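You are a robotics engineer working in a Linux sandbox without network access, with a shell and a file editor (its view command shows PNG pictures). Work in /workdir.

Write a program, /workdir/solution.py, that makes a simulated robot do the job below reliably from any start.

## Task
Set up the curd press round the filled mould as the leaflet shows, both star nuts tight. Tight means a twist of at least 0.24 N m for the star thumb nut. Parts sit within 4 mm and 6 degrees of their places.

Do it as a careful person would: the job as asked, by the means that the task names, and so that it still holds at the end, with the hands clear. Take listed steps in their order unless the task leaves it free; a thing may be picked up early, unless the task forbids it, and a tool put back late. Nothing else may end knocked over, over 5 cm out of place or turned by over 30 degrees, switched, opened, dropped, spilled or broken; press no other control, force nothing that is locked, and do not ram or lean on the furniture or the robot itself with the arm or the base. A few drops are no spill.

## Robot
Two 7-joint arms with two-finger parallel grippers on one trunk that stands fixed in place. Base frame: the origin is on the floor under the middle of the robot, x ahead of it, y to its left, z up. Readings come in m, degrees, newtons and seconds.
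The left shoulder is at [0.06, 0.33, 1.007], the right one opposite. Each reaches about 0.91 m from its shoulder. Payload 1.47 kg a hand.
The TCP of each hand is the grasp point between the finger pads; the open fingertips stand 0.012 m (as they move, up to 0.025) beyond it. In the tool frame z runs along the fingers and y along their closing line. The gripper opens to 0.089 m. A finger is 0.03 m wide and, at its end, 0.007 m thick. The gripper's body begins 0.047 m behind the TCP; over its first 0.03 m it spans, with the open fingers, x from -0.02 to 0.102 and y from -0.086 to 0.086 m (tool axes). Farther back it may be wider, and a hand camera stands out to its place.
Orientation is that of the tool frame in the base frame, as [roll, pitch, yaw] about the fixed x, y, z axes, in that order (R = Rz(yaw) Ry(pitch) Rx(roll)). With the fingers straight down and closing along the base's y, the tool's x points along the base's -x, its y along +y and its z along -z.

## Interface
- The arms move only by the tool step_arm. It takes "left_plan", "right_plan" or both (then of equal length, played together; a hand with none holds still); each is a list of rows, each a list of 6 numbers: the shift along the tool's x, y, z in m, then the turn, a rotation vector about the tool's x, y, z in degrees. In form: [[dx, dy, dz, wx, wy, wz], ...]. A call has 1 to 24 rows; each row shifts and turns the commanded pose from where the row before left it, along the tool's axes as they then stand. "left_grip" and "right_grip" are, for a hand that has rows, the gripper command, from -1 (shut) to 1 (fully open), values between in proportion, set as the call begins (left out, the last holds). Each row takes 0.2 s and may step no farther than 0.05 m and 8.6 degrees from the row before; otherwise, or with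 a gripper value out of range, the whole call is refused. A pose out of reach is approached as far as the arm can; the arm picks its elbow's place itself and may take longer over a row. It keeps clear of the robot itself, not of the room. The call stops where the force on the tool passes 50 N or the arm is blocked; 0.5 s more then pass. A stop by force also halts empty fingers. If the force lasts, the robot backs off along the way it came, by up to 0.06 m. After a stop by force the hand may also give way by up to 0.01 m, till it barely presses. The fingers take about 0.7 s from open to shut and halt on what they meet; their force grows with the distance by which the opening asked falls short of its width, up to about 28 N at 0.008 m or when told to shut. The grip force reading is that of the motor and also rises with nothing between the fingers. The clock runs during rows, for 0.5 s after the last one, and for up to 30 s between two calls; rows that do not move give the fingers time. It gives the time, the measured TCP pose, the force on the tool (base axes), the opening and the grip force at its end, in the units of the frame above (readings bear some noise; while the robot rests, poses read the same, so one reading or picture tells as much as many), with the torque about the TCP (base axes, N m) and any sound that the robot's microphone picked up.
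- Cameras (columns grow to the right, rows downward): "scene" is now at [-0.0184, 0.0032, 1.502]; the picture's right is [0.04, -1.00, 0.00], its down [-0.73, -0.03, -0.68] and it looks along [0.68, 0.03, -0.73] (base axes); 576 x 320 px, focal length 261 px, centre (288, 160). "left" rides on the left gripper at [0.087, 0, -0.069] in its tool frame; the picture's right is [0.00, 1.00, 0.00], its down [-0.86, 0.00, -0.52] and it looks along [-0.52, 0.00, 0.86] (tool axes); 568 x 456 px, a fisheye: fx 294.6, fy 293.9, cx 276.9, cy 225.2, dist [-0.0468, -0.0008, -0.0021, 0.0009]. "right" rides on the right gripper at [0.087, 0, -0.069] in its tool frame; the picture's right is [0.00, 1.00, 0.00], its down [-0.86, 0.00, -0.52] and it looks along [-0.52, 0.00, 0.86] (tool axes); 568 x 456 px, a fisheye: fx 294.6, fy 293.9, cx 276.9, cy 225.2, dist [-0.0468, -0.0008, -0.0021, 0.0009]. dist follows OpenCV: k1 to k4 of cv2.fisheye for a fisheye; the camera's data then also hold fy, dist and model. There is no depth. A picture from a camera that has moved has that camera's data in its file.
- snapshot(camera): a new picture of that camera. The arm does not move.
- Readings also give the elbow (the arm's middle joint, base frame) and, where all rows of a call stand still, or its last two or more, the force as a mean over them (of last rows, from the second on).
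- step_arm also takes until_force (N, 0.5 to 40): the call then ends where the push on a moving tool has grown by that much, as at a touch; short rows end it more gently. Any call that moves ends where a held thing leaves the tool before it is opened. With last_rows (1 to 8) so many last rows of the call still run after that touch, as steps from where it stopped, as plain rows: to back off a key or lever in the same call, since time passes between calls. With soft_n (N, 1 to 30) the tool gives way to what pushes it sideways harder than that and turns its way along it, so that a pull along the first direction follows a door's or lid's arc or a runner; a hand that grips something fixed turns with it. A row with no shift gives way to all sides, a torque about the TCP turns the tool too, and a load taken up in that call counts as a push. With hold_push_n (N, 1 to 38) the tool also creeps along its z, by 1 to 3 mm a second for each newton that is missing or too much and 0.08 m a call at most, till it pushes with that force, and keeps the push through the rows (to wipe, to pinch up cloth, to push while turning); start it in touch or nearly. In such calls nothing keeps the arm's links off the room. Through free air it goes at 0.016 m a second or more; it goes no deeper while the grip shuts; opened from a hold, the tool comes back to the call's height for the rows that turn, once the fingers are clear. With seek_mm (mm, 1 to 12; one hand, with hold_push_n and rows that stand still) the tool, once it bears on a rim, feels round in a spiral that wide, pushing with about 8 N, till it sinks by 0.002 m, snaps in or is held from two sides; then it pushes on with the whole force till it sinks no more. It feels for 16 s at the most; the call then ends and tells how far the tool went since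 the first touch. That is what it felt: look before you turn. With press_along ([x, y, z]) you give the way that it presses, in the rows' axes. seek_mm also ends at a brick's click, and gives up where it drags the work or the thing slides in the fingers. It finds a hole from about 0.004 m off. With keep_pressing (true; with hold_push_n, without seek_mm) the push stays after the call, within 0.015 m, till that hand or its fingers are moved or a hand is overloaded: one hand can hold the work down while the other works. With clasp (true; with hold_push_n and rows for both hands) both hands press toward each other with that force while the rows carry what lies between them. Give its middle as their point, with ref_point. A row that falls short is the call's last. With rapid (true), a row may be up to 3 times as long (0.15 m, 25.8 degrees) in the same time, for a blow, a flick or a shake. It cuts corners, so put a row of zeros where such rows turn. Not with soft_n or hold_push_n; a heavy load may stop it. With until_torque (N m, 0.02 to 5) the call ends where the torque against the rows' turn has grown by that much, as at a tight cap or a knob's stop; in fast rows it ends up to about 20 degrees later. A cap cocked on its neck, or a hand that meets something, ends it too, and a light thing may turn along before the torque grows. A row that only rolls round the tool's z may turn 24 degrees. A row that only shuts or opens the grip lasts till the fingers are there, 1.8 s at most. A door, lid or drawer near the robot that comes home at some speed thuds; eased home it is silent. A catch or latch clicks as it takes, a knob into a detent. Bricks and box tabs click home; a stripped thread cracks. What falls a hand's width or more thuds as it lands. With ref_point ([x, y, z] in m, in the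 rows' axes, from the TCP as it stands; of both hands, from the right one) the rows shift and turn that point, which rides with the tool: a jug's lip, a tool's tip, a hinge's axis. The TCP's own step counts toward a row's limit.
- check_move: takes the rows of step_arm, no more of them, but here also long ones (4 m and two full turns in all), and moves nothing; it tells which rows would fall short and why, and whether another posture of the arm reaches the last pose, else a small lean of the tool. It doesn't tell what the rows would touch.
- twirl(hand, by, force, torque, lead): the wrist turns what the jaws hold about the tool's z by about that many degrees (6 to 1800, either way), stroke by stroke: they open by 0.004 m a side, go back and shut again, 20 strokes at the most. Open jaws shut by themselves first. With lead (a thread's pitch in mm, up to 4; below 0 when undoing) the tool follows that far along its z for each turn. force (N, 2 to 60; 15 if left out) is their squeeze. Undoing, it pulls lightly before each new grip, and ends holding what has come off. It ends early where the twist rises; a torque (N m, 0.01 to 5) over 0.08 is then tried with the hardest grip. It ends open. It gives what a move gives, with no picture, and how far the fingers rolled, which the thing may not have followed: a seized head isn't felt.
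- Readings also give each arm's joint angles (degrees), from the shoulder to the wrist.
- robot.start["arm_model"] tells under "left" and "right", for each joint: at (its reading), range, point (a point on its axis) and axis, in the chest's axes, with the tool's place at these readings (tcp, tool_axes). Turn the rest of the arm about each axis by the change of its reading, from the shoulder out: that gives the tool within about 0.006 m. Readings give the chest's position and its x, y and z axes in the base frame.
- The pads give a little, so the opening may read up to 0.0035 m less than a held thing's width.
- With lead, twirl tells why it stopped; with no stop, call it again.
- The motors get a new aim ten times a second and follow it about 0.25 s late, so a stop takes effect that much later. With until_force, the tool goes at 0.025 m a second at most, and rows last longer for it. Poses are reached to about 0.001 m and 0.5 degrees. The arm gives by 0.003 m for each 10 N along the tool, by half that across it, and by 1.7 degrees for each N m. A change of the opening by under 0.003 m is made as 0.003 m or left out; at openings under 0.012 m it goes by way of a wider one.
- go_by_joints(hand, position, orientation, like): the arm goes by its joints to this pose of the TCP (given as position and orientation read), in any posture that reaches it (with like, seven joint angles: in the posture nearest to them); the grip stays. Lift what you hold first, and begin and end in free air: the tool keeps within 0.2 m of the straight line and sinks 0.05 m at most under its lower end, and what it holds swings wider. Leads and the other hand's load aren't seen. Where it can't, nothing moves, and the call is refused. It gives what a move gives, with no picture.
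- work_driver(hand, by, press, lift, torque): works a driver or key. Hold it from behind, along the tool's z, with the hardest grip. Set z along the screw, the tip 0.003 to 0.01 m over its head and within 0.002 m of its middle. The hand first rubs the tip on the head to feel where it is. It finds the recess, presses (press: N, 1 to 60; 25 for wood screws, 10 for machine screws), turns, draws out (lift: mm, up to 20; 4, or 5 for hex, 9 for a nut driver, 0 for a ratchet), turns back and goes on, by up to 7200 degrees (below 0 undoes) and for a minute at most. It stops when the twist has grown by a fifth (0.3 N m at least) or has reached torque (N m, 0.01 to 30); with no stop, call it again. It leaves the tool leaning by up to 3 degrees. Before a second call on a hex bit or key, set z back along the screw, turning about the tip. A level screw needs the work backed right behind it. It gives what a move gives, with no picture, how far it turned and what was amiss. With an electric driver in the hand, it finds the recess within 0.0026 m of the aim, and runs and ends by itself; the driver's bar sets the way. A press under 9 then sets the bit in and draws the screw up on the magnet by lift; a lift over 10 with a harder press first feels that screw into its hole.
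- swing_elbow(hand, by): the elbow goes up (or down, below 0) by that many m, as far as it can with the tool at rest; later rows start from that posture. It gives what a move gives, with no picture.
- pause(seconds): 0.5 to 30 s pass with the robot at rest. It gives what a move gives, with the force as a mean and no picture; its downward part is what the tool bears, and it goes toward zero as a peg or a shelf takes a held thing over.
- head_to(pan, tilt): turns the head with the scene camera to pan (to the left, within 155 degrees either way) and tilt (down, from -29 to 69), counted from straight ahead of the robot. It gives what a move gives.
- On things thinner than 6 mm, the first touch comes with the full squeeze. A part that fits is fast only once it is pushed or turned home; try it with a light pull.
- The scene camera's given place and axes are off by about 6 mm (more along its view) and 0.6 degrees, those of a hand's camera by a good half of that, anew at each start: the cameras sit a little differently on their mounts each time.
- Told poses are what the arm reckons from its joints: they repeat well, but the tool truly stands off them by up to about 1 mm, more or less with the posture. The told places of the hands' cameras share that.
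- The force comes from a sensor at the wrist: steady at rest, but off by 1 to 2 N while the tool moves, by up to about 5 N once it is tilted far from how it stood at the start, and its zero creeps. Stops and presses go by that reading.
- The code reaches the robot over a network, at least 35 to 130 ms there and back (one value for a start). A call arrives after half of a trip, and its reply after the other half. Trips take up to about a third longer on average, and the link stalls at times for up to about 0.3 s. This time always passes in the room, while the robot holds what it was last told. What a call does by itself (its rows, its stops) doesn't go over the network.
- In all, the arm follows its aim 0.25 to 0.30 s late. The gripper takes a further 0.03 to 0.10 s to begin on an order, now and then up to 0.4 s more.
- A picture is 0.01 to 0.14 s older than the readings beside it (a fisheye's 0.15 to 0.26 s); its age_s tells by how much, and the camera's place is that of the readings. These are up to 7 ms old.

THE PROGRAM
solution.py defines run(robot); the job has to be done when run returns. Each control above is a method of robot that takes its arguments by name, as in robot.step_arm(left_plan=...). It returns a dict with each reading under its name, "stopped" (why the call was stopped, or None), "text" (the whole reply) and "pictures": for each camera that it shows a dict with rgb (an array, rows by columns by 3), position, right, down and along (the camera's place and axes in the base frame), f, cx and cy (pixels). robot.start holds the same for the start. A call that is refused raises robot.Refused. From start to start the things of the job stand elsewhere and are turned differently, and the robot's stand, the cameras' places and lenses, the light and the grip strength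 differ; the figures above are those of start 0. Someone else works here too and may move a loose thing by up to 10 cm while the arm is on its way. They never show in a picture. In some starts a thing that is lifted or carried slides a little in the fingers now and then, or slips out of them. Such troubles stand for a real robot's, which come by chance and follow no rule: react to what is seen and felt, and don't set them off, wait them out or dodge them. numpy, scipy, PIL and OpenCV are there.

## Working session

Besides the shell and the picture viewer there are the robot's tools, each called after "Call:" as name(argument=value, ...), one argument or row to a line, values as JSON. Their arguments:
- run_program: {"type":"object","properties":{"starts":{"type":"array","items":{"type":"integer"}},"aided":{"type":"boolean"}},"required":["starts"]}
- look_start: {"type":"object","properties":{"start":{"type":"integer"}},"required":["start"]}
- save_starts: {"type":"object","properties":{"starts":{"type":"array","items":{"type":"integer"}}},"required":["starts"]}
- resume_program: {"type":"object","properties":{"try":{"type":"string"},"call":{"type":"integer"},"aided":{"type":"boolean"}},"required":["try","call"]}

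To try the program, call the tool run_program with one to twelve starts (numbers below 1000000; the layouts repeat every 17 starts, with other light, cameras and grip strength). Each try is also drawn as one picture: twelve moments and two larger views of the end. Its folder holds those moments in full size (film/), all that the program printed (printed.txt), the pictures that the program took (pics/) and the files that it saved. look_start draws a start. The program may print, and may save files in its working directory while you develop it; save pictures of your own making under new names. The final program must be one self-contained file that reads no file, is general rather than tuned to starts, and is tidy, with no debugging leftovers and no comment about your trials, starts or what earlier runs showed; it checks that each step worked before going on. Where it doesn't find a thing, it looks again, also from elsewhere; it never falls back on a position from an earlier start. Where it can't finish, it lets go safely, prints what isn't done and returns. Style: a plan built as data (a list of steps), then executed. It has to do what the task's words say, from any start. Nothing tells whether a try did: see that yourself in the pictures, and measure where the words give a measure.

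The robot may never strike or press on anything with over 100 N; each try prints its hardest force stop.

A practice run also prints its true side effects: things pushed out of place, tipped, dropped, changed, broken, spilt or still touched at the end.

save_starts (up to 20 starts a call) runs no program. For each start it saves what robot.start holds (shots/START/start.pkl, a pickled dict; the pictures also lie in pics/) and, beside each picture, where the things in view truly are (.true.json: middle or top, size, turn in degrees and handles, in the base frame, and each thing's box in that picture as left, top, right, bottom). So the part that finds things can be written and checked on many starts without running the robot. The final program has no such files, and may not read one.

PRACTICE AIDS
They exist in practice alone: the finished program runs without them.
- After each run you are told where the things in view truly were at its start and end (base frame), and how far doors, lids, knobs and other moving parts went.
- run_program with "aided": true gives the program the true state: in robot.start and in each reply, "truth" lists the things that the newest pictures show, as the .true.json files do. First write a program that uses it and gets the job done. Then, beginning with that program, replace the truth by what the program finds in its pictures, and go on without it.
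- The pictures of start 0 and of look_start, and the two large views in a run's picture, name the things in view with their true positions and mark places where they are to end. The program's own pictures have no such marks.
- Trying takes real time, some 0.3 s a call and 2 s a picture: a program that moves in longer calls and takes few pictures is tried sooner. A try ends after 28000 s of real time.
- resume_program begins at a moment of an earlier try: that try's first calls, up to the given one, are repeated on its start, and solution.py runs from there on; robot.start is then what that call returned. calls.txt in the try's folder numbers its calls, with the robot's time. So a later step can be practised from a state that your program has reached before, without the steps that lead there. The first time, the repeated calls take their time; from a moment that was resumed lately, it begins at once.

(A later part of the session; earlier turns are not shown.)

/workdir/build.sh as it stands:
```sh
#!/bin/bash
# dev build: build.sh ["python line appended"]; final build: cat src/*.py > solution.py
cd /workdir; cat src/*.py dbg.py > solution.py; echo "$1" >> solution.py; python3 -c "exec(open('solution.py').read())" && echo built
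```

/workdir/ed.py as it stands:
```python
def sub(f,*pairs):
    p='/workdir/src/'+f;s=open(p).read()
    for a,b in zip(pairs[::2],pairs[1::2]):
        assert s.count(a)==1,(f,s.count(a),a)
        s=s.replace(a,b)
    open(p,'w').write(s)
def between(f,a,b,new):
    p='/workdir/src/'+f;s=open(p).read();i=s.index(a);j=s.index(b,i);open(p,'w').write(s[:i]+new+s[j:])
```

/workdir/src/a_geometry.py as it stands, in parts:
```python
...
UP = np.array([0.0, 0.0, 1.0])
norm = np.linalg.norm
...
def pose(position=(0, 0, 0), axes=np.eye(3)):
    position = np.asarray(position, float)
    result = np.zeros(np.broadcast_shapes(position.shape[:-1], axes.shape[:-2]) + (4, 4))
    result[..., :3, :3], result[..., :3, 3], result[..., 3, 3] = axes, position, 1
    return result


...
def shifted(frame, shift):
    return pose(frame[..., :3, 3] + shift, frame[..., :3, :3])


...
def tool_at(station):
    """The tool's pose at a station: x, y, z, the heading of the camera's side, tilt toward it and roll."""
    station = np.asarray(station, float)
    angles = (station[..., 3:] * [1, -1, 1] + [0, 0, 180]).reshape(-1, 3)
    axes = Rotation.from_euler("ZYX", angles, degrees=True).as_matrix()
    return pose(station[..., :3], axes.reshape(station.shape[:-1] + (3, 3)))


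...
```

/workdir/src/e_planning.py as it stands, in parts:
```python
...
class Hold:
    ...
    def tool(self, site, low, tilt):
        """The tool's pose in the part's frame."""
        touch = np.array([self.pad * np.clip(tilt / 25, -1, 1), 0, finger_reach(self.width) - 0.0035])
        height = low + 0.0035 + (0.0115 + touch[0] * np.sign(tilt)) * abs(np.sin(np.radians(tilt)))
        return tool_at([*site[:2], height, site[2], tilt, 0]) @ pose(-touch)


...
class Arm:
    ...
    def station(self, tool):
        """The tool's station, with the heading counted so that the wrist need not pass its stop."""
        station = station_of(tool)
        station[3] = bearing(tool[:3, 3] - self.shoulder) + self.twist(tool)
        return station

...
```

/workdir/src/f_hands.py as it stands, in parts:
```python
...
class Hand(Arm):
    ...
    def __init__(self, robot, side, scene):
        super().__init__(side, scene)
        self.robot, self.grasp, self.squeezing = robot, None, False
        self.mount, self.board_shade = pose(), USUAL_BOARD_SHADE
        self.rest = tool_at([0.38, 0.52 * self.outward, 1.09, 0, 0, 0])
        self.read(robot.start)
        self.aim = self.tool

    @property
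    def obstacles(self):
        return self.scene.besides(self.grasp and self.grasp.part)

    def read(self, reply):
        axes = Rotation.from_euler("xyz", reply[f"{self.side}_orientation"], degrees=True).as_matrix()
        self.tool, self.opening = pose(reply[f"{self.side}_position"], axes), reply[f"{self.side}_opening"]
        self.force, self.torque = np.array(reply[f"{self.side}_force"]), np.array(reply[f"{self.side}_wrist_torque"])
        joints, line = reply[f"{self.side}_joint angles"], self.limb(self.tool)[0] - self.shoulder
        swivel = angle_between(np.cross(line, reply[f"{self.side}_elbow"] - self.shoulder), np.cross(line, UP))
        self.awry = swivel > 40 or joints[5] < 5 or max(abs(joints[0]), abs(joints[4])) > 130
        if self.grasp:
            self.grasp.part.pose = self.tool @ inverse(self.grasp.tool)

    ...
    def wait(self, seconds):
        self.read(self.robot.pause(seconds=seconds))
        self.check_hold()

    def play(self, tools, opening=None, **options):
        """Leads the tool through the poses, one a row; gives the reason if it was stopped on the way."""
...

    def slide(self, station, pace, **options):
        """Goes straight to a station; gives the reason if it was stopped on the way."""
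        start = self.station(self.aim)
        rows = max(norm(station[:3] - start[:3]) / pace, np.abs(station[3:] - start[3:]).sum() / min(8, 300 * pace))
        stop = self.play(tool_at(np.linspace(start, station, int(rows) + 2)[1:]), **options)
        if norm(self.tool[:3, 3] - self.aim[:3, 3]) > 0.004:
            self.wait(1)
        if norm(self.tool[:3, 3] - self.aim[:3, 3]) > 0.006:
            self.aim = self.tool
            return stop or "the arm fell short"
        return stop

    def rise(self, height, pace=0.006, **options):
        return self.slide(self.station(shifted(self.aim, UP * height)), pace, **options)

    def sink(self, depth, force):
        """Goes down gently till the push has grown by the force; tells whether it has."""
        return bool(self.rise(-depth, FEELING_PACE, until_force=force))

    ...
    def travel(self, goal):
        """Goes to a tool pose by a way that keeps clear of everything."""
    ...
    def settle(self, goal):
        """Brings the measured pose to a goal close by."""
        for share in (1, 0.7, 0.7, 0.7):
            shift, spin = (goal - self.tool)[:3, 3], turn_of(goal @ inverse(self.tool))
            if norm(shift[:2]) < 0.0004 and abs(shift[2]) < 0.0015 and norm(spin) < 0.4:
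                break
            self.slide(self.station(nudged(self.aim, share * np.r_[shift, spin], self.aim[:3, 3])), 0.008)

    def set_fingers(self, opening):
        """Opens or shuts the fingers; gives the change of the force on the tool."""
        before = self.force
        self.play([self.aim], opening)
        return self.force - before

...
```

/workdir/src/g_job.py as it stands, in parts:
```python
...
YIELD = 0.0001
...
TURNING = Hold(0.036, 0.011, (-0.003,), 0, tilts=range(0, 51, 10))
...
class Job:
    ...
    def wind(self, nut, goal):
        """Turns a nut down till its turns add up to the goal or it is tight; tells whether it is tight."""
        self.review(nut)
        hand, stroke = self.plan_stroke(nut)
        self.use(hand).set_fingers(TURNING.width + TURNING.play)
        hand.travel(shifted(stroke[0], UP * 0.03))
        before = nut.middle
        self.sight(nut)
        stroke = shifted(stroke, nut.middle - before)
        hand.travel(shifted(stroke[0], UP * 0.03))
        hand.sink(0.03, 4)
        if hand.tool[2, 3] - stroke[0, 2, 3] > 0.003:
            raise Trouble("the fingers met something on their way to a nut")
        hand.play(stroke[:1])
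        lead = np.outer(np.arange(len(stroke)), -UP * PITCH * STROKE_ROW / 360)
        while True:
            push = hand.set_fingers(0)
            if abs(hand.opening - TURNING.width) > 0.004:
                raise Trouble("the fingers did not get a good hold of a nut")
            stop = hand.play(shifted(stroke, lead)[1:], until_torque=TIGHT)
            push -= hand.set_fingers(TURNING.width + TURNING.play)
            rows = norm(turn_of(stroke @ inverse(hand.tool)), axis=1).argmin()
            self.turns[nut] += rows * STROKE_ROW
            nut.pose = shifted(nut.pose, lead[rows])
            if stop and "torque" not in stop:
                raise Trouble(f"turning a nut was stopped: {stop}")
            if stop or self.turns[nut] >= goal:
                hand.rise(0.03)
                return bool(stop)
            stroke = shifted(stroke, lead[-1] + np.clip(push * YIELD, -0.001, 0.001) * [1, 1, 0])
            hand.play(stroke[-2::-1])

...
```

```bash
cd /workdir; cp -r src bak/src_023; cat > e1.py <<'E'
from ed import *
between('f_hands.py','    def slide(self','    def rise','''    def slide(self, station, pace, **options):
        """Goes straight to a station, making up for a small drift; gives the reason if it did not get there."""
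        for _ in range(2):
            start = self.station(self.aim)
            rows = max(norm(station[:3] - start[:3]) / pace, np.abs(station[3:] - start[3:]).sum() / min(8, 300 * pace))
            stop = self.play(tool_at(np.linspace(start, station, int(rows) + 2)[1:]), **options)
            if self.miss > 0.0035:
                self.wait(1)
            if stop or self.miss <= 0.0035:
                return stop
            far, self.aim = self.miss > 0.015, self.tool
            if far:
                break
        return "the arm fell short"

''')
sub('f_hands.py','''    def read(self, reply):''','''    @property
    def miss(self):
        return norm((self.tool - self.aim)[:3, 3])

    def read(self, reply):''',
'''self.aim[:3, 3])), 0.008)
''','''self.aim[:3, 3])), 0.008)
        self.aim = pose(self.tool[:3, 3], self.aim[:3, :3])
''')
sub('g_job.py','''        hand.travel(shifted(stroke[0], UP * 0.03))
        hand.sink(0.03, 4)
''','''        hand.settle(shifted(stroke[0], UP * 0.03))
        hand.sink(0.03, 4)
''','''            push = hand.set_fingers(0)
''','''            first_push = hand.set_fingers(0)
''','''            push -= hand.set_fingers(TURNING.width + TURNING.play)
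''','''            last_push = -hand.set_fingers(TURNING.width + TURNING.play)
''','''            stroke = shifted(stroke, lead[-1] + np.clip(push * YIELD, -0.001, 0.001) * [1, 1, 0])
''','''            # The next stroke gives way to the nut's sideways push at both its ends, so that the press stays put.
            pushes = first_push + np.outer(np.linspace(0, 1, len(stroke)), last_push)
            stroke = shifted(stroke, lead[-1] + np.clip(pushes * YIELD, -0.001, 0.001) * [1, 1, 0])
''')
E
python3 e1.py; ./build.sh "FIRST=12;STATE='/workdir/runs/023_start20/states.pkl'"
```

```text
built
```

Call:
resume_program(
  try="023_start20",
  call=614,
  aided=true,
)

```text
start 20: the program ran to its end; ended at 1444 s after 247 calls; force stops 0; side effects: none; picture: runs/024_start20/film.png
truly, at the start (base frame, m): press base middle [0.719, -0.045, 0.854], turned -114.0 degrees; whey tray middle [0.597, 0.343, 0.769], turned 2.0 degrees; draining stand middle [0.774, 0.382, 0.771], turned -12.0 degrees; cheese mould middle [0.678, 0.169, 0.793], turned -1.0 degrees; follower disc middle [0.72, -0.305, 0.778], turned -90.0 degrees; pressure block middle [0.606, -0.431, 0.777], turned 144.0 degrees; cross bar middle [0.665, -0.228, 0.782], turned 0.0 degrees; brass collar middle [0.545, -0.164, 0.768], turned -98.0 degrees; brass collar middle [0.545, -0.311, 0.768], turned -134.0 degrees; star thumb nut middle [0.63, -0.3, 0.77], turned -90.0 degrees; star thumb nut middle [0.741, -0.395, 0.77], turned 28.0 degrees
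truly, at the end (base frame, m): press base middle [0.712, -0.04, 0.854], turned -109.0 degrees; whey tray middle [0.713, -0.041, 0.797], turned -109.0 degrees; draining stand middle [0.713, -0.041, 0.803], turned -56.0 degrees; cheese mould middle [0.713, -0.042, 0.833], turned -15.0 degrees; follower disc middle [0.712, -0.042, 0.86], turned -59.0 degrees; pressure block middle [0.713, -0.042, 0.874], turned -137.0 degrees; cross bar middle [0.712, -0.04, 0.904], turned 71.0 degrees; star thumb nut middle [0.745, 0.054, 0.936], turned -153.0 degrees; star thumb nut middle [0.68, -0.135, 0.936], turned -114.0 degrees
truly, parts that move: nutcracker lever turns from -95 (shut) to 0 (open) degrees: -95 at the start, -95 to -95 on the way, -95 at the end; cherry stoner plunger slides from 0 (shut) to 34 (open) mm: -0 at the start, -0 to -0 on the way, -0 at the end
The press is set up and both nuts are tight.
```

```bash
cd /workdir && wc -l src/*.py && cat src/a_geometry.py src/b_shapes.py
```

```text
  114 src/a_geometry.py
  211 src/b_shapes.py
  306 src/c_vision.py
  211 src/d_scene.py
  260 src/e_planning.py
  146 src/f_hands.py
  483 src/g_job.py
 1731 total
"""Sets up the curd press round the filled mould and tightens both star nuts.

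The parts are found by fitting their outlines to the hand cameras' pictures. For each part a grasp
is sought that reaches, and keeps clear of everything, both where it lies and where it goes.
Lengths are in m and angles in degrees; a pose is a 4 x 4 matrix in the base frame.
"""
import collections
import contextlib
import copy
import itertools
from dataclasses import dataclass, replace
from functools import cached_property

import cv2
import numpy as np
from scipy.sparse.csgraph import dijkstra
from scipy.spatial.transform import Rotation

# ---------------------------------------------------------------- geometry

UP = np.array([0.0, 0.0, 1.0])
norm = np.linalg.norm


class Trouble(Exception):
    """A move or a look did not work out; the step may be tried again."""


def turn(vector):
    return Rotation.from_rotvec(np.array(vector, float), degrees=True).as_matrix()


def turn_of(matrix):
    return Rotation.from_matrix(matrix[..., :3, :3]).as_rotvec(degrees=True)


def wrap(angle):
    return (angle + 180) % 360 - 180


def toward(angle):
    angle = np.radians(angle)
    return np.stack([np.cos(angle), np.sin(angle), 0 * angle], -1)


def spiral(index):
    """Level shifts that spread evenly outward from zero, about two units apart."""
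    return np.sqrt(index)[..., None] * toward(137.5 * index)


def bearing(vector):
    return np.degrees(np.arctan2(vector[..., 1], vector[..., 0]))


def angle_between(a, b):
    return np.degrees(np.arctan2(norm(np.cross(a, b), axis=-1), (a * b).sum(-1)))


def across(vector, axis):
    """The direction of the part of a vector that is square to a unit axis."""
    square = vector - axis * (vector * axis).sum(-1, keepdims=True)
    return square / (norm(square, axis=-1, keepdims=True) + 1e-12)


def pose(position=(0, 0, 0), axes=np.eye(3)):
    position = np.asarray(position, float)
    result = np.zeros(np.broadcast_shapes(position.shape[:-1], axes.shape[:-2]) + (4, 4))
    result[..., :3, :3], result[..., :3, 3], result[..., 3, 3] = axes, position, 1
    return result


def upright(position, yaw=0.0):
    return pose(position, turn(np.multiply.outer(yaw, UP)))


def shifted(frame, shift):
    return pose(frame[..., :3, 3] + shift, frame[..., :3, :3])


def turned(frame, vector, pivot):
    axes = turn(vector)
    return pose(pivot - axes @ pivot, axes) @ frame


def inverse(frame):
    return np.linalg.inv(frame)


def carry(frame, points):
    """Points given in a frame, in the axes that the frame is given in."""
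    points = np.asarray(points, float)
    if points.ndim == 1:
        return frame[..., :3, :3] @ points + frame[..., :3, 3]
    return points @ np.swapaxes(frame[..., :3, :3], -1, -2) + frame[..., None, :3, 3]


def lattice(xs, ys, z):
    return np.stack(np.broadcast_arrays(xs[:, None], ys, z), -1)


def tool_at(station):
    """The tool's pose at a station: x, y, z, the heading of the camera's side, tilt toward it and roll."""
    station = np.asarray(station, float)
    angles = (station[..., 3:] * [1, -1, 1] + [0, 0, 180]).reshape(-1, 3)
    axes = Rotation.from_euler("ZYX", angles, degrees=True).as_matrix()
    return pose(station[..., :3], axes.reshape(station.shape[:-1] + (3, 3)))


def station_of(tool):
    tilt = np.degrees(np.arcsin(np.clip(tool[..., 2, 0], -1, 1)))
    roll = np.degrees(np.arctan2(-tool[..., 2, 1], -tool[..., 2, 2]))
    return np.concatenate([tool[..., :3, 3], np.stack([bearing(tool[..., :3, 0]), tilt, roll], -1)], -1)


# ---------------------------------------------------------------- shapes

TABLE_TOP = 0.75
BOARD_TOP = 0.761
ROD_OFFSET, ROD_TOP = 0.1, 0.186
FULL_OPENING = 0.089


@dataclass(frozen=True)
class Prism:
    """An upright prism with a rounded rectangle as its section, hollow if it has a wall.

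    The letters of edges name those that show in pictures: T and B the outer top and bottom,
    t and b the inner top and bottom, S the sides.
    """
    half_x: float
    half_y: float
    bottom: float
    top: float
    edges: str = "TBS"
    corner: float = 0.0
    wall: float = 1.0
    at: tuple = (0.0, 0.0)
    lobes: float = 0.0
    solid: bool = True

    def outline(self, inset, height):
        """Points round the section at a height, and tangents as long as the points' spacing."""
        corner = max(self.corner - inset, 0)
        half = np.array([self.half_x - inset, self.half_y - inset, 0])
        points, tangents = [], []
        for side in range(4):
            out, along = toward(90 * side), toward(90 * side + 90)
            straight = abs(half @ along) - corner
            count = int(round(2 * straight / max(0.004, half.max() / 20)))
            steps = straight * (2 * np.arange(count) + 1 - count) / max(count, 1)
            points.append(out * abs(half @ out) + np.outer(steps, along))
            tangents.append(np.tile(along * 2 * straight / max(count, 1), (count, 1)))
            count = 14 if self.lobes else int(np.ceil(min(14, 2 + corner / 0.0028))) * (corner > 0)
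            angles = 90 * (side + (np.arange(count) + 0.5) / max(count, 1))
            wave = np.radians(7 * angles)[:, None]
            radius = corner + self.lobes * (np.cos(wave) - 1)
            tangent = radius * toward(angles + 90) - 7 * self.lobes * np.sin(wave) * toward(angles)
            points.append((half - corner) * (out + along) + radius * toward(angles))
            tangents.append(tangent * np.pi / 2 / max(count, 1))
        return np.vstack(points) + [*self.at, height], np.vstack(tangents)


def disc(radius, bottom, top, edges="TBS", **more):
    return Prism(radius, radius, bottom, top, edges, corner=radius, **more)


def mirrored(x, y):
    return sorted({(i * x, j * y) for i in (-1, 1) for j in (-1, 1)})


class Shape:
    """Prisms in a part's own frame, whose origin is in the middle of its underside.

    It looks the same after a turn by period (0: by any angle). One that tumbles may be met in any
    attitude; one that is reversible serves either way up. Beyond sure_reach, a search in a single
    picture may take one of its edges for another.
    """

    def __init__(self, colour, *prisms, period=0.0, tumbles=False, reversible=False, sure_reach=0.009):
        self.colour, self.prisms, self.period = colour, prisms, period
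        self.tumbles, self.reversible, self.sure_reach = tumbles, reversible, sure_reach
        self.height = max(prism.top for prism in prisms)
        outlines = [prism.outline(prism.wall if edge in "tb" else 0, prism.top if edge in "Tt" else prism.bottom)
                    for prism in prisms for edge in prism.edges if edge != "S"]
        self.points, self.tangents = (np.vstack(column) for column in zip(*outlines))
        self.rims = np.vstack([prism.outline(0, height)[0] for prism in prisms for height in (prism.bottom, prism.top)])
        self.radius = norm(self.rims[:, :2], axis=1).max()
        solids = np.array([[*p.at, p.half_x, p.half_y, p.corner, p.wall, p.bottom, p.top] for p in prisms if p.solid])
        self.at, self.half = solids[:, :2], solids[:, 2:4]
        self.corner, self.wall, self.bottom, self.top = solids[:, 4:].T
        self.bound = np.hypot(self.radius, self.height / 2)
        spread = np.random.default_rng(0).uniform([-1, -1, 0], 1, (9000, 3)) * [self.radius, self.radius, self.height]
        self.core = spread[self.distance(spread) < -0.001][:150]
        self.flip = pose(UP * self.height, turn([180, 0, 0]))

    def section(self, offset, prism=slice(None)):
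        """Signed distance from the outside of each prism's section, or of one."""
        corner = self.corner[prism]
        x, y = (np.abs(offset[..., i]) - self.half[prism, i] + corner for i in (0, 1))
        return np.hypot(np.maximum(x, 0), np.maximum(y, 0)) + np.minimum(np.maximum(x, y), 0) - corner

    def distance(self, points):
        across = self.section(points[..., None, :2] - self.at)
        across = np.maximum(across, -across - self.wall)
        along = np.maximum(self.bottom - points[..., 2:], points[..., 2:] - self.top)
        outside = np.hypot(np.maximum(across, 0), np.maximum(along, 0))
        return (outside + np.minimum(np.maximum(across, along), 0)).min(-1)

    def hides(self, points, eye, slack=0.0003):
        """Which points have some of this shape between them and the eye."""
        ray = eye - points
        rise = np.where(np.abs(ray[:, 2:]) < 1e-9, 1e-9, ray[:, 2:])
        low, high = (self.bottom + slack - points[:, 2:]) / rise, (self.top - slack - points[:, 2:]) / rise
        first, last = np.maximum(np.minimum(low, high), 0), np.minimum(np.maximum(low, high), 1)
        offset, run = points[:, None, :2] - self.at, ray[:, None, :2]
        nearest = -(offset * run / self.half ** 2).sum(-1) / ((run / self.half) ** 2).sum(-1).clip(1e-12)
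        a, b, c = (self.section(offset + run * t[..., None]) for t in (first, last, np.clip(nearest, first, last)))
        enters, meets_wall = np.minimum(np.minimum(a, b), c) < -slack, np.maximum(a, b) > slack - self.wall
        return ((first < last) & enters & meets_wall).any(1)

    def edges(self, eye):
        """All edge points and tangents, with the sides of round prisms as seen from the eye."""
        points, tangents = [self.points], [self.tangents]
        for prism in self.prisms:
            offset = eye - [*prism.at, eye[2]]
            if "S" in prism.edges and prism.corner == prism.half_x and norm(offset) > 1.2 * prism.corner:
                angles = bearing(offset) + np.degrees(np.arccos(prism.corner / norm(offset))) * np.array([-1, 1])
                heights = np.linspace(prism.bottom, prism.top, int(min(20, 3 + (prism.top - prism.bottom) / 0.003)))[1:-1]
                side = prism.corner * toward(angles)[:, None] + [*prism.at, 0] + np.outer(heights, UP)
                points.append(side.reshape(-1, 3))
                tangents.append(np.tile(UP * (heights[0] - prism.bottom), (2 * len(heights), 1)))
        return np.vstack(points), np.vstack(tangents)


SHAPES = {
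    "board": Shape("buff", Prism(0.165, 0.395, 0, 0.011, "T"),
                   *[Prism(0.005, 0.026, 0.011, 0.023, "", at=(x, -0.209)) for x in (-0.095, 0.025)],
                   *[disc(0.0035, 0.011, 0.021, "", at=(-0.135, y)) for y in (-0.28, -0.35)], period=180),
    "base": Shape("red wood", Prism(0.1243, 0.0794, 0, 0.028, "T"),
                  *[disc(0.004, 0.028, ROD_TOP, "TS", at=at) for at in mirrored(ROD_OFFSET, 0)],
                  *[disc(0.007, 0.028, 0.034, "T", at=at) for at in mirrored(ROD_OFFSET, 0)],
                  *[disc(0.003, 0.028, 0.036, "T", at=at) for at in mirrored(0.076, 0.035) + mirrored(0.04, 0.066)],
                  period=180),
    "tray": Shape("white", Prism(0.0696, 0.0596, 0, 0.0152, "Tt", corner=0.005, wall=0.0029),
                  Prism(0.067, 0.057, 0, 0.004, ""),
                  *[disc(0.0025, 0.004, 0.0115, "TBS", at=at) for at in mirrored(0.038, 0.038)], period=180, sure_reach=0.001),
    "stand": Shape("green", disc(0.0493, 0, 0.022, "TBtS", wall=0.0053), disc(0.044, 0, 0.0075, ""),
                   *[disc(radius, 0, 0.0075, "Tt", wall=0.0026, solid=False) for radius in (0.019, 0.029, 0.039)], tumbles=True),
    "mould": Shape("white", disc(0.0425, 0, 0.065, "TBtS", wall=0.003), disc(0.0395, 0, 0.0435, "T")),
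    "follower": Shape("blue", disc(0.038, 0, 0.01), disc(0.0107, 0.01, 0.034), tumbles=True),
    "block": Shape("pale wood", disc(0.0206, 0, 0.028, "TBbS", wall=0.0088), disc(0.0206, 0.028, 0.042, "TS"), tumbles=True),
    "bar": Shape("pale wood", Prism(0.12, 0.016, 0, 0.018, "TB"),
                 *[disc(0.0053, 0, 0.018, "T", at=at, solid=False) for at in mirrored(ROD_OFFSET, 0)],
                 period=180, reversible=True),
    "collar": Shape("brass", disc(0.009, 0, 0.014, "TBtbS", wall=0.0042), tumbles=True, reversible=True),
    "nut": Shape("black", disc(0.009, 0, 0.006, "B"), disc(0.0173, 0.006, 0.018, ""),
                 disc(0.0185, 0.006, 0.018, "TB", lobes=0.0012, solid=False),
                 disc(0.004, 0, 0.018, "TB", solid=False), period=360 / 7, tumbles=True),
}


@dataclass(eq=False)
class Part:
    kind: str
    pose: np.ndarray
    seated: bool = False

    @property
    def shape(self):
        return SHAPES[self.kind]

    @property
    def middle(self):
        return carry(self.pose, UP * self.shape.height / 2)

    @property
    def tilt(self):
        return angle_between(self.pose[:3, 2], UP)

    @property
    def overturned(self):
        return self.tilt > 125 and not self.shape.reversible

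    def distance(self, points):
        return self.shape.distance(carry(inverse(self.pose), points))

    def collides(self, others):
        """Whether it takes up much of the same room as one of the others."""
        core = carry(self.pose, self.shape.core)
        return any(norm(other.middle - self.middle) < 1.3 * self.shape.half.min(1).max() if other.kind == self.kind
                   else other.kind != "board" and (other.distance(core) < 0).mean() > 0.25 for other in others)

    def hides(self, points, eye):
        back = inverse(self.pose)
        return self.shape.hides(carry(back, points), carry(back, eye))


def finger_reach(opening):
    """How far the fingertips stand beyond the TCP."""
    return np.sqrt(0.0567 ** 2 - ((opening - 0.0165) / 2) ** 2) - 0.0313


def finger_balls(opening):
    """The fingers, their links and the gripper's front as balls (x, y, z, radius) in the tool frame."""
    half, tip = opening / 2, finger_reach(opening)
    knuckle = np.array([0, 0.043 + 0.37 * opening, -0.043 - 0.2 * opening - 1.8 * opening ** 2, 0.011])
    root = np.array([0, half + 0.008, tip - 0.05, 0.012])
    side = [(x, half + 0.0035, tip - back, 0.0035) for x in np.linspace(-0.0115, 0.0115, 5) for back in (0.0035, 0.009)]
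    side += [(x, half + 0.0035, tip - back, 0.0035) for x in (-0.0115, 0.0115) for back in (0.016, 0.023, 0.03, 0.037)]
    side += [(x, half + 0.0065, tip - back, 0.0065) for x in (-0.004, 0.004) for back in (0.016, 0.025, 0.034)]
    side += [root, (root + knuckle) / 2, knuckle, (0, 0.03, -0.07, 0.023)]
    side += [(x, y, -0.057, 0.01) for x in (-0.013, 0.013) for y in (0.008, 0.024, 0.04)]
    return np.vstack([side, np.array(side) * [1, -1, 1, 1]])


BODY_BALLS = np.array([(0, 0, -0.07, 0.023), (0, 0.022, -0.1, 0.03), (0, -0.022, -0.1, 0.03),
                       (0, 0.012, -0.135, 0.037), (0, -0.012, -0.135, 0.037), (0, 0, -0.18, 0.042), (0, 0, -0.24, 0.047),
                       (0.089, 0, -0.083, 0.021), (0.066, 0, -0.104, 0.01), (0.048, 0, -0.116, 0.01),
                       *[(-0.043, y, z, 0.015) for y in (-0.011, 0.011) for z in (-0.093, -0.112)]])


def hand_balls(opening):
    return np.vstack([finger_balls(opening), BODY_BALLS])
```

```bash
cd /workdir && cat src/c_vision.py
```

```text
# ---------------------------------------------------------------- pictures and outline fitting

# Mean and spread of log(red / green), log(green / blue) and log brightness, measured from the board's own.
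COLOURS = {
    "buff": [((0, 0, -0.05), (0.04, 0.04, 0.15))],
    "red wood": [((0.22, 0.04, -0.3), (0.11, 0.08, 0.3))],
    "pale wood": [((-0.05, 0.01, 0.3), (0.05, 0.04, 0.12)), ((0.01, 0.11, 0.08), (0.04, 0.05, 0.13)),
                  ((0.11, 0.22, -0.17), (0.05, 0.04, 0.15))],
    "brass": [((0.04, 0.38, -0.2), (0.08, 0.11, 0.3)), ((0.18, 0.68, -0.95), (0.1, 0.18, 0.35))],
    "green": [((-0.35, 0.08, -0.1), (0.09, 0.09, 0.3))],
    "blue": [((-0.47, -0.47, -0.05), (0.13, 0.11, 0.3))],
    "black": [((-0.11, -0.22, -1.1), (0.08, 0.09, 0.35))],
    "white": [((-0.13, -0.21, 0.3), (0.04, 0.07, 0.25))],
}

CAMERA_PLACE, CAMERA_DIP = (0.087, 0, -0.069), 31

# How far a fit may be expected to shift (x, y, z) and turn (about x, y, z) a part.
LEVEL = (0.01, 0.01, 0, 0, 0, 5)
FREE = (0.01, 0.01, 0.004, 10, 10, 10)
IN_HAND = (0.002, 0.001, 0.0003, 0.7, 1, 0.7)


def shades(rgb):
    red, green, blue = np.moveaxis(np.log(rgb + 8), -1, 0)
    return np.stack([red - green, green - blue, (red + green + blue) / 3], -1)


def sample(image, pixels):
    if not pixels.size:
        return np.zeros(pixels.shape[:-1] + image.shape[2:], image.dtype)
    return cv2.remap(image, pixels.astype(np.float32), None, cv2.INTER_LINEAR, borderMode=cv2.BORDER_REPLICATE)


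def contrast(slope):
    return slope ** 2 / (slope ** 2 + 6 ** 2)


def screens(part, eye, others):
    """The parts that may stand between an eye and a part."""
    ray = eye - part.middle
    for other in others:
        offset = other.middle - part.middle
        gap = norm(offset - ray * np.clip(offset @ ray / (ray @ ray), 0, 1))
        if other is not part and gap < part.shape.bound + other.shape.bound:
            yield other


class View:
    """A hand camera's picture, with the camera's pose put right by the correction of its mount."""

    def __init__(self, picture, tool, opening, mount):
        u, _, v = np.linalg.svd(np.array([picture["right"], picture["down"], picture["along"]], float).T)
        self.told, self.tool, self.opening = pose(carry(tool, CAMERA_PLACE), u @ v), tool, opening
        self.camera = self.told @ mount
        self.focal = np.array([picture["f"], picture["fy"]])
        self.centre = np.array([picture["cx"], picture["cy"]])
        self.lens = np.r_[picture["dist"][::-1], 1]
        self.image = cv2.GaussianBlur(picture["rgb"].astype(np.float32), (0, 0), 0.7)
        self.board_shade = None

    @property
    def eye(self):
        return self.camera[:3, 3]

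    @cached_property
    def grain(self):
        """The edges' strength and doubled direction at each pixel."""
        gx, gy = (cv2.Sobel(self.image, -1, i, 1 - i) / 8 for i in (1, 0))
        tensor = np.dstack([(gx * gx - gy * gy).sum(2), 2 * (gx * gy).sum(2)])
        size = norm(tensor, axis=2, keepdims=True) + 1e-6
        return tensor / size * contrast(np.sqrt(size))

    @cached_property
    def colours(self):
        """For each colour, how likely each pixel is to have it."""
        picture = shades(self.image) - self.board_shade
        odds = {name: sum(np.exp(-(((picture - mean) / spread) ** 2).sum(2) / 2) / np.sqrt(spread.prod())
                          for mean, spread in np.float32(variants)) for name, variants in COLOURS.items()}
        total = sum(odds.values()) + 1e-4
        return {name: share / total for name, share in odds.items()}

    @cached_property
    def free(self):
        """The pixels that the hand leaves free."""
        rows, columns = np.indices(self.image.shape[:2])
        mask = self.frames(np.dstack([columns, rows])).astype(np.float32)
        balls = finger_balls(self.opening)
        centres = carry(self.tool, balls[:, :3])
        for pixel, size in zip(self.project(centres), (balls[:, 3] + 0.003) / norm(centres - self.eye, axis=1)):
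            cv2.circle(mask, [int(value) for value in pixel], int(1.1 * size * self.focal[0]), 0, -1)
        return mask

    def balance(self, points, former):
        """Takes the commonest light shade at the points as the board's, or the former one if few of them show."""
        pixels = self.project(points)[None]
        samples = shades(sample(self.image, pixels)[sample(self.free, pixels) > 0.5])
        self.board_shade = former
        if len(samples) > 60:
            alike = norm(samples[:, None, :2] - samples[::5, :2], axis=2) < 0.04
            lightness = np.exp(2 * np.minimum(samples[:, 2], np.percentile(samples[:, 2], 65)))
            self.board_shade = np.median(samples[alike[:, (lightness @ alike).argmax()]], 0)
        return self.board_shade

    def project(self, points):
        local = (points - self.eye) @ self.camera[:3, :3]
        off_axis = np.hypot(local[..., 0], local[..., 1]) + 1e-12
        angle = np.arctan2(off_axis, local[..., 2])
        scale = angle * np.polyval(self.lens, angle ** 2) / off_axis
        return local[..., :2] * scale[..., None] * self.focal + self.centre

    def frames(self, pixels):
        inside = (pixels > 5) & (pixels < [self.image.shape[1] - 6, self.centre[1] + 0.5 * self.focal[1]])
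        return inside.all(-1) & (norm(pixels - self.centre, axis=-1) < 0.95 * self.focal[0])

    def sees(self, points, parts):
        """Which points are in the picture and hidden neither by the hand nor by a part."""
        seen = self.frames(self.project(points))
        balls, ray = finger_balls(self.opening), points - self.eye
        centres, length = carry(self.tool, balls[:, :3]) - self.eye, norm(ray, axis=1, keepdims=True)
        along = ray @ centres.T / length
        passes = (centres ** 2).sum(1) - along ** 2 < (balls[:, 3] + 0.0015) ** 2
        seen &= ~(passes & (along < length + 0.002)).any(1)
        for part in parts:
            seen &= ~part.hides(points, self.eye)
        return seen

    def outline(self, part, others):
        """The points and tangents of the part's visible edges."""
        points, tangents = part.shape.edges(carry(inverse(part.pose), self.eye))
        points, tangents = carry(part.pose, points), tangents @ part.pose[:3, :3].T
        seen = self.sees(points, [part, *screens(part, self.eye, others)])
        return points[seen], tangents[seen]

    def trace(self, points, tangents):
        """Pixels of edge points, the edges' normals and lengths there, and how the pixels move with the points."""
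        pixels = self.project(points)
        flow = (self.project(points[:, None] + 1e-5 * np.eye(3)) - pixels[:, None]) / 1e-5
        along = np.einsum("ni,nij->nj", tangents, flow)
        lengths = norm(along, axis=1).clip(1e-9)
        return pixels, along[:, ::-1] * [1, -1] / lengths[:, None], lengths, flow

    def agreement(self, pixels, normals):
        """How much of an edge with that normal the picture has at each pixel, from -1 to 1."""
        spot = np.clip(np.rint(pixels).astype(int), 0, np.array(self.image.shape[1::-1]) - 1)
        grain = self.grain[spot[..., 1], spot[..., 0]]
        return grain[..., 0] * (normals[:, 0] ** 2 - normals[:, 1] ** 2) + grain[..., 1] * 2 * normals.prod(1)

    def nearest_edges(self, pixels, normals, reach):
        """Distance along each normal to the likeliest edge within reach, and that edge's weight."""
        steps = np.arange(-2 * reach - 2, 2 * reach + 3) / 2
        line = pixels[:, None] + steps[:, None] * normals[:, None]
        aside = 0.8 * normals[:, None, ::-1] * [1, -1]
        slope = norm(np.gradient(sample(self.image, line + aside) + sample(self.image, line - aside), axis=1), axis=2)
        before, here, after = slope[:, :-2], slope[:, 1:-1], slope[:, 2:]
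        worth = ((here >= before) & (here > after)) * np.sqrt(here) * np.exp(-(steps[1:-1] / reach) ** 2)
        best = np.arange(len(pixels)), worth.argmax(1)
        fine = (before - after)[best] / np.minimum((before - 2 * here + after)[best], -1e-6) / 4
        return steps[1:-1][best[1]] + fine.clip(-0.5, 0.5), contrast(here[best]) * (worth[best] > 0)

    def equations(self, points, tangents, pivot, reach):
        """Weighted linear equations for the shift, and the turn about pivot, that put the points on edges."""
        if not len(points):
            return np.zeros((0, 7))
        pixels, normals, lengths, flow = self.trace(points, tangents)
        miss, weight = self.nearest_edges(pixels, normals, reach)
        pull = np.einsum("nij,nj->ni", flow, normals)
        weight = np.sqrt(weight * np.minimum(lengths / 4, 1) / (1 + (3 * miss / reach) ** 2))
        return np.c_[pull, np.radians(np.cross(points - pivot, pull)), miss] * weight[:, None]


def solve(equations, moved, freedom):
    """The least squares step, given how far the unknowns have moved already and how far they may."""
    a, b = equations[:, :-1] * freedom, equations[:, -1]
    return freedom * np.linalg.solve(a.T @ a + np.eye(len(freedom)), a.T @ b - moved / np.maximum(freedom, 1e-12))


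def nudged(frame, step, pivot):
    return shifted(turned(frame, step[3:], pivot), step[:3])


def match(part, views, others):
    """How well the part's outline agrees with the pictures (0 to 1), and for how many pixels it runs there.

    Edges that coincide in a picture count once.
    """
    total, length = 0, 15
    for view in views:
        pixels, normals, lengths, _ = view.trace(*view.outline(part, others))
        offsets = pixels[:, None] - pixels
        in_line = (np.abs((offsets * normals).sum(2)) < 1.8) * np.maximum(1 - norm(offsets, axis=2) / 10, 0)
        lengths = lengths * np.minimum(np.maximum(lengths, 10) / (in_line @ lengths), 1)
        total, length = total + view.agreement(pixels, normals) @ lengths, length + lengths.sum()
    return total / length, length


def sweep(part, views, others, reach, turns=((0, 0, 0),), plane=np.eye(3)[:2], stride=1.3):
    """Moves the part to the best of all shifts in a plane, within reach, and of the given turns about its middle."""
    step = min(norm(view.eye - part.middle) / view.focal[0] for view in views) * stride
    line = np.arange(-int(reach / step), int(reach / step) + 1) * step
    shifts = lattice(line, line, 0).reshape(-1, 3)[:, :2] @ plane
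    shifts = shifts[norm(shifts, axis=1) <= reach]
    best = -np.inf, part.pose
    for vector in turns:
        trial = Part(part.kind, turned(part.pose, vector, part.middle))
        total, length = -norm(shifts, axis=1), 15
        for view in views:
            points, tangents = view.outline(trial, [other for other in others if other is not part])
            every = 1 + len(points) // 120
            pixels, normals, lengths, flow = view.trace(points[::every], tangents[::every] * every)
            total += view.agreement(pixels + np.tensordot(shifts, flow, (1, 1)), normals) @ lengths
            length += lengths.sum()
        if total.max() / length > best[0]:
            best = total.max() / length, shifted(trial.pose, shifts[total.argmax()])
    part.pose = best[1]
    return best[0]


def spins(part):
    """The turns about its own axis that a search for a roughly known part has to try."""
    period = part.shape.period
    return np.outer({0: [0], 180: np.arange(-3, 4, 1.5)}.get(period, np.arange(6) * period / 6), part.pose[:3, 2])


def fit(parts, views, others, freedom, reaches=(4, 3, 3, 2, 2), axes=np.eye(3)):
    """Refines the pose of parts that move as one, with their freedom given in the axes."""
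    moved, freedom, both = np.zeros(6), np.array(freedom), np.kron(np.eye(2), axes)
    for reach in reaches:
        pivot = parts[0].middle
        rows = np.vstack([view.equations(*view.outline(part, others), pivot, reach) for view in views for part in parts])
        step = solve(np.c_[rows[:, :6] @ both, rows[:, 6]], moved, freedom)
        for part in parts:
            part.pose = nudged(part.pose, both @ step, pivot)
        moved += step


def fit_held(part, view, others):
    """Fits the pose of a part that may have slid, swung or sagged in the fingers; of like fits the nearest wins."""
    closing, fits = view.tool[:3, 1], []
    ray = across(min(carry(part.pose, part.shape.core) - view.eye, key=norm), closing)
    axes, pads = np.c_[np.cross(closing, ray), closing, ray], carry(view.tool, (0, 0, finger_reach(view.opening) - 0.006))
    sag = np.cross(UP, part.middle - pads) * 45
    starts = itertools.product((0, -5, 5, -11, 11), range(1 + 5 * (norm(sag) > 1.5)), (0, 0.004), [part.shape.sure_reach])
    for swing, sags, drop, reach in [(0, 0, 0, 0), (0, 0, 0.004, 0), *starts]:
        trial = Part(part.kind, shifted(turned(part.pose, swing * closing + sags * sag, pads), -UP * drop))
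        start, turns = trial.middle, spins(trial) if part.kind == "nut" else [0 * UP]
        sweep(trial, [view], others, reach, turns, axes.T[:2] * [[1], [0.4]], stride=1)
        fit([trial], [view], others, IN_HAND, axes=axes)
        change = (norm(trial.middle - start) + drop / 3) / 0.0005 + 1.2 * angle_between(trial.pose[:3, 2], part.pose[:3, 2])
        fits.append((match(trial, [view], others)[0] - 0.012 * change, trial.pose))
    part.pose = max(fits, key=lambda find: find[0])[1]


def finger_outline(view):
    """Points and tangents of the open fingers' outline as their own camera sees it."""
    half, tip = view.opening / 2, finger_reach(view.opening)
    lines = [((0.015, half + 0.007, tip - 0.006), (0.015, half + 0.007, tip - 0.03), 16),
             ((0.0135, half + 0.003, tip - 0.0008), (0.0135, half + 0.006, tip - 0.0008), 4),
             ((0.009, half, tip - 0.001), (-0.009, half, tip - 0.001), 12),
             ((-0.014, half, tip - 0.006), (-0.014, half, tip - 0.028), 12)]
    points = np.vstack([np.linspace(*line) for line in lines])
    tangents = np.vstack([np.tile(np.subtract(b, a) / n, (n, 1)) for a, b, n in lines])
    points, tangents = (np.vstack([rows, rows * [1, -1, 1]]) for rows in (points, tangents))
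    return carry(view.tool, points), tangents @ view.tool[:3, :3].T


def spot_fingers(views):
    """A view that shows the dark fingers clearly, with the camera shifted so that they are where it shows them."""
    clear = copy.copy(views[0])
    clear.image = np.max([view.image for view in views], 0)
    points, tangents = finger_outline(clear)
    across, along = np.arange(-0.012, 0.0121, 0.0008), np.arange(-0.018, 0.0181, 0.0012)
    shifts = np.array(list(itertools.product(across, across, along))) @ clear.camera[:3, :3].T
    normals = clear.trace(points, tangents)[1]
    scores = [clear.agreement(clear.project(points - chunk[:, None]), normals).mean(1) for chunk in np.array_split(shifts, 30)]
    clear.camera = shifted(clear.camera, shifts[np.concatenate(scores).argmax()])
    return clear


def calibrate(fingers, views, parts):
    """The correction of a camera's mount that fits its pictures to the fingers and to parts that lie level."""
    parts = [copy.copy(part) for part in parts]
    mount = inverse(fingers.told) @ fingers.camera
    freedom = np.r_[0.01, 0.01, 0.01, [0.5 if parts else 0.1] * 2, 0.4, np.tile(LEVEL, len(parts))]
    moved = np.zeros(len(freedom))
    for reach in (4, 4, 3, 3, 2, 2):
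        blocks = []
        for view, index in [(fingers, -1), *itertools.product(views, range(len(parts)))]:
            view.camera = view.told @ mount
            outline = finger_outline(view) if index < 0 else view.outline(parts[index], parts)
            rows = view.equations(*outline, view.eye, reach) * (3 if index < 0 else 1)
            block = np.zeros((len(rows), len(freedom) + 1))
            block[:, :6], block[:, -1] = -rows[:, :6] @ np.kron(np.eye(2), view.camera[:3, :3]), rows[:, 6]
            if index >= 0:
                rows[:, 3:6] += np.radians(np.cross(view.eye - parts[index].middle, rows[:, :3]))
                block[:, 6 * index + 6:6 * index + 12] = rows[:, :6]
            blocks.append(block)
        step = solve(np.vstack(blocks), moved, freedom)
        mount, moved = mount @ pose(step[:3], turn(step[3:6])), moved + step
        for part, own in zip(parts, step[6:].reshape(-1, 6)):
            part.pose = nudged(part.pose, own, part.middle)
    for view in (fingers, *views):
        view.camera = view.told @ mount
    return mount
```

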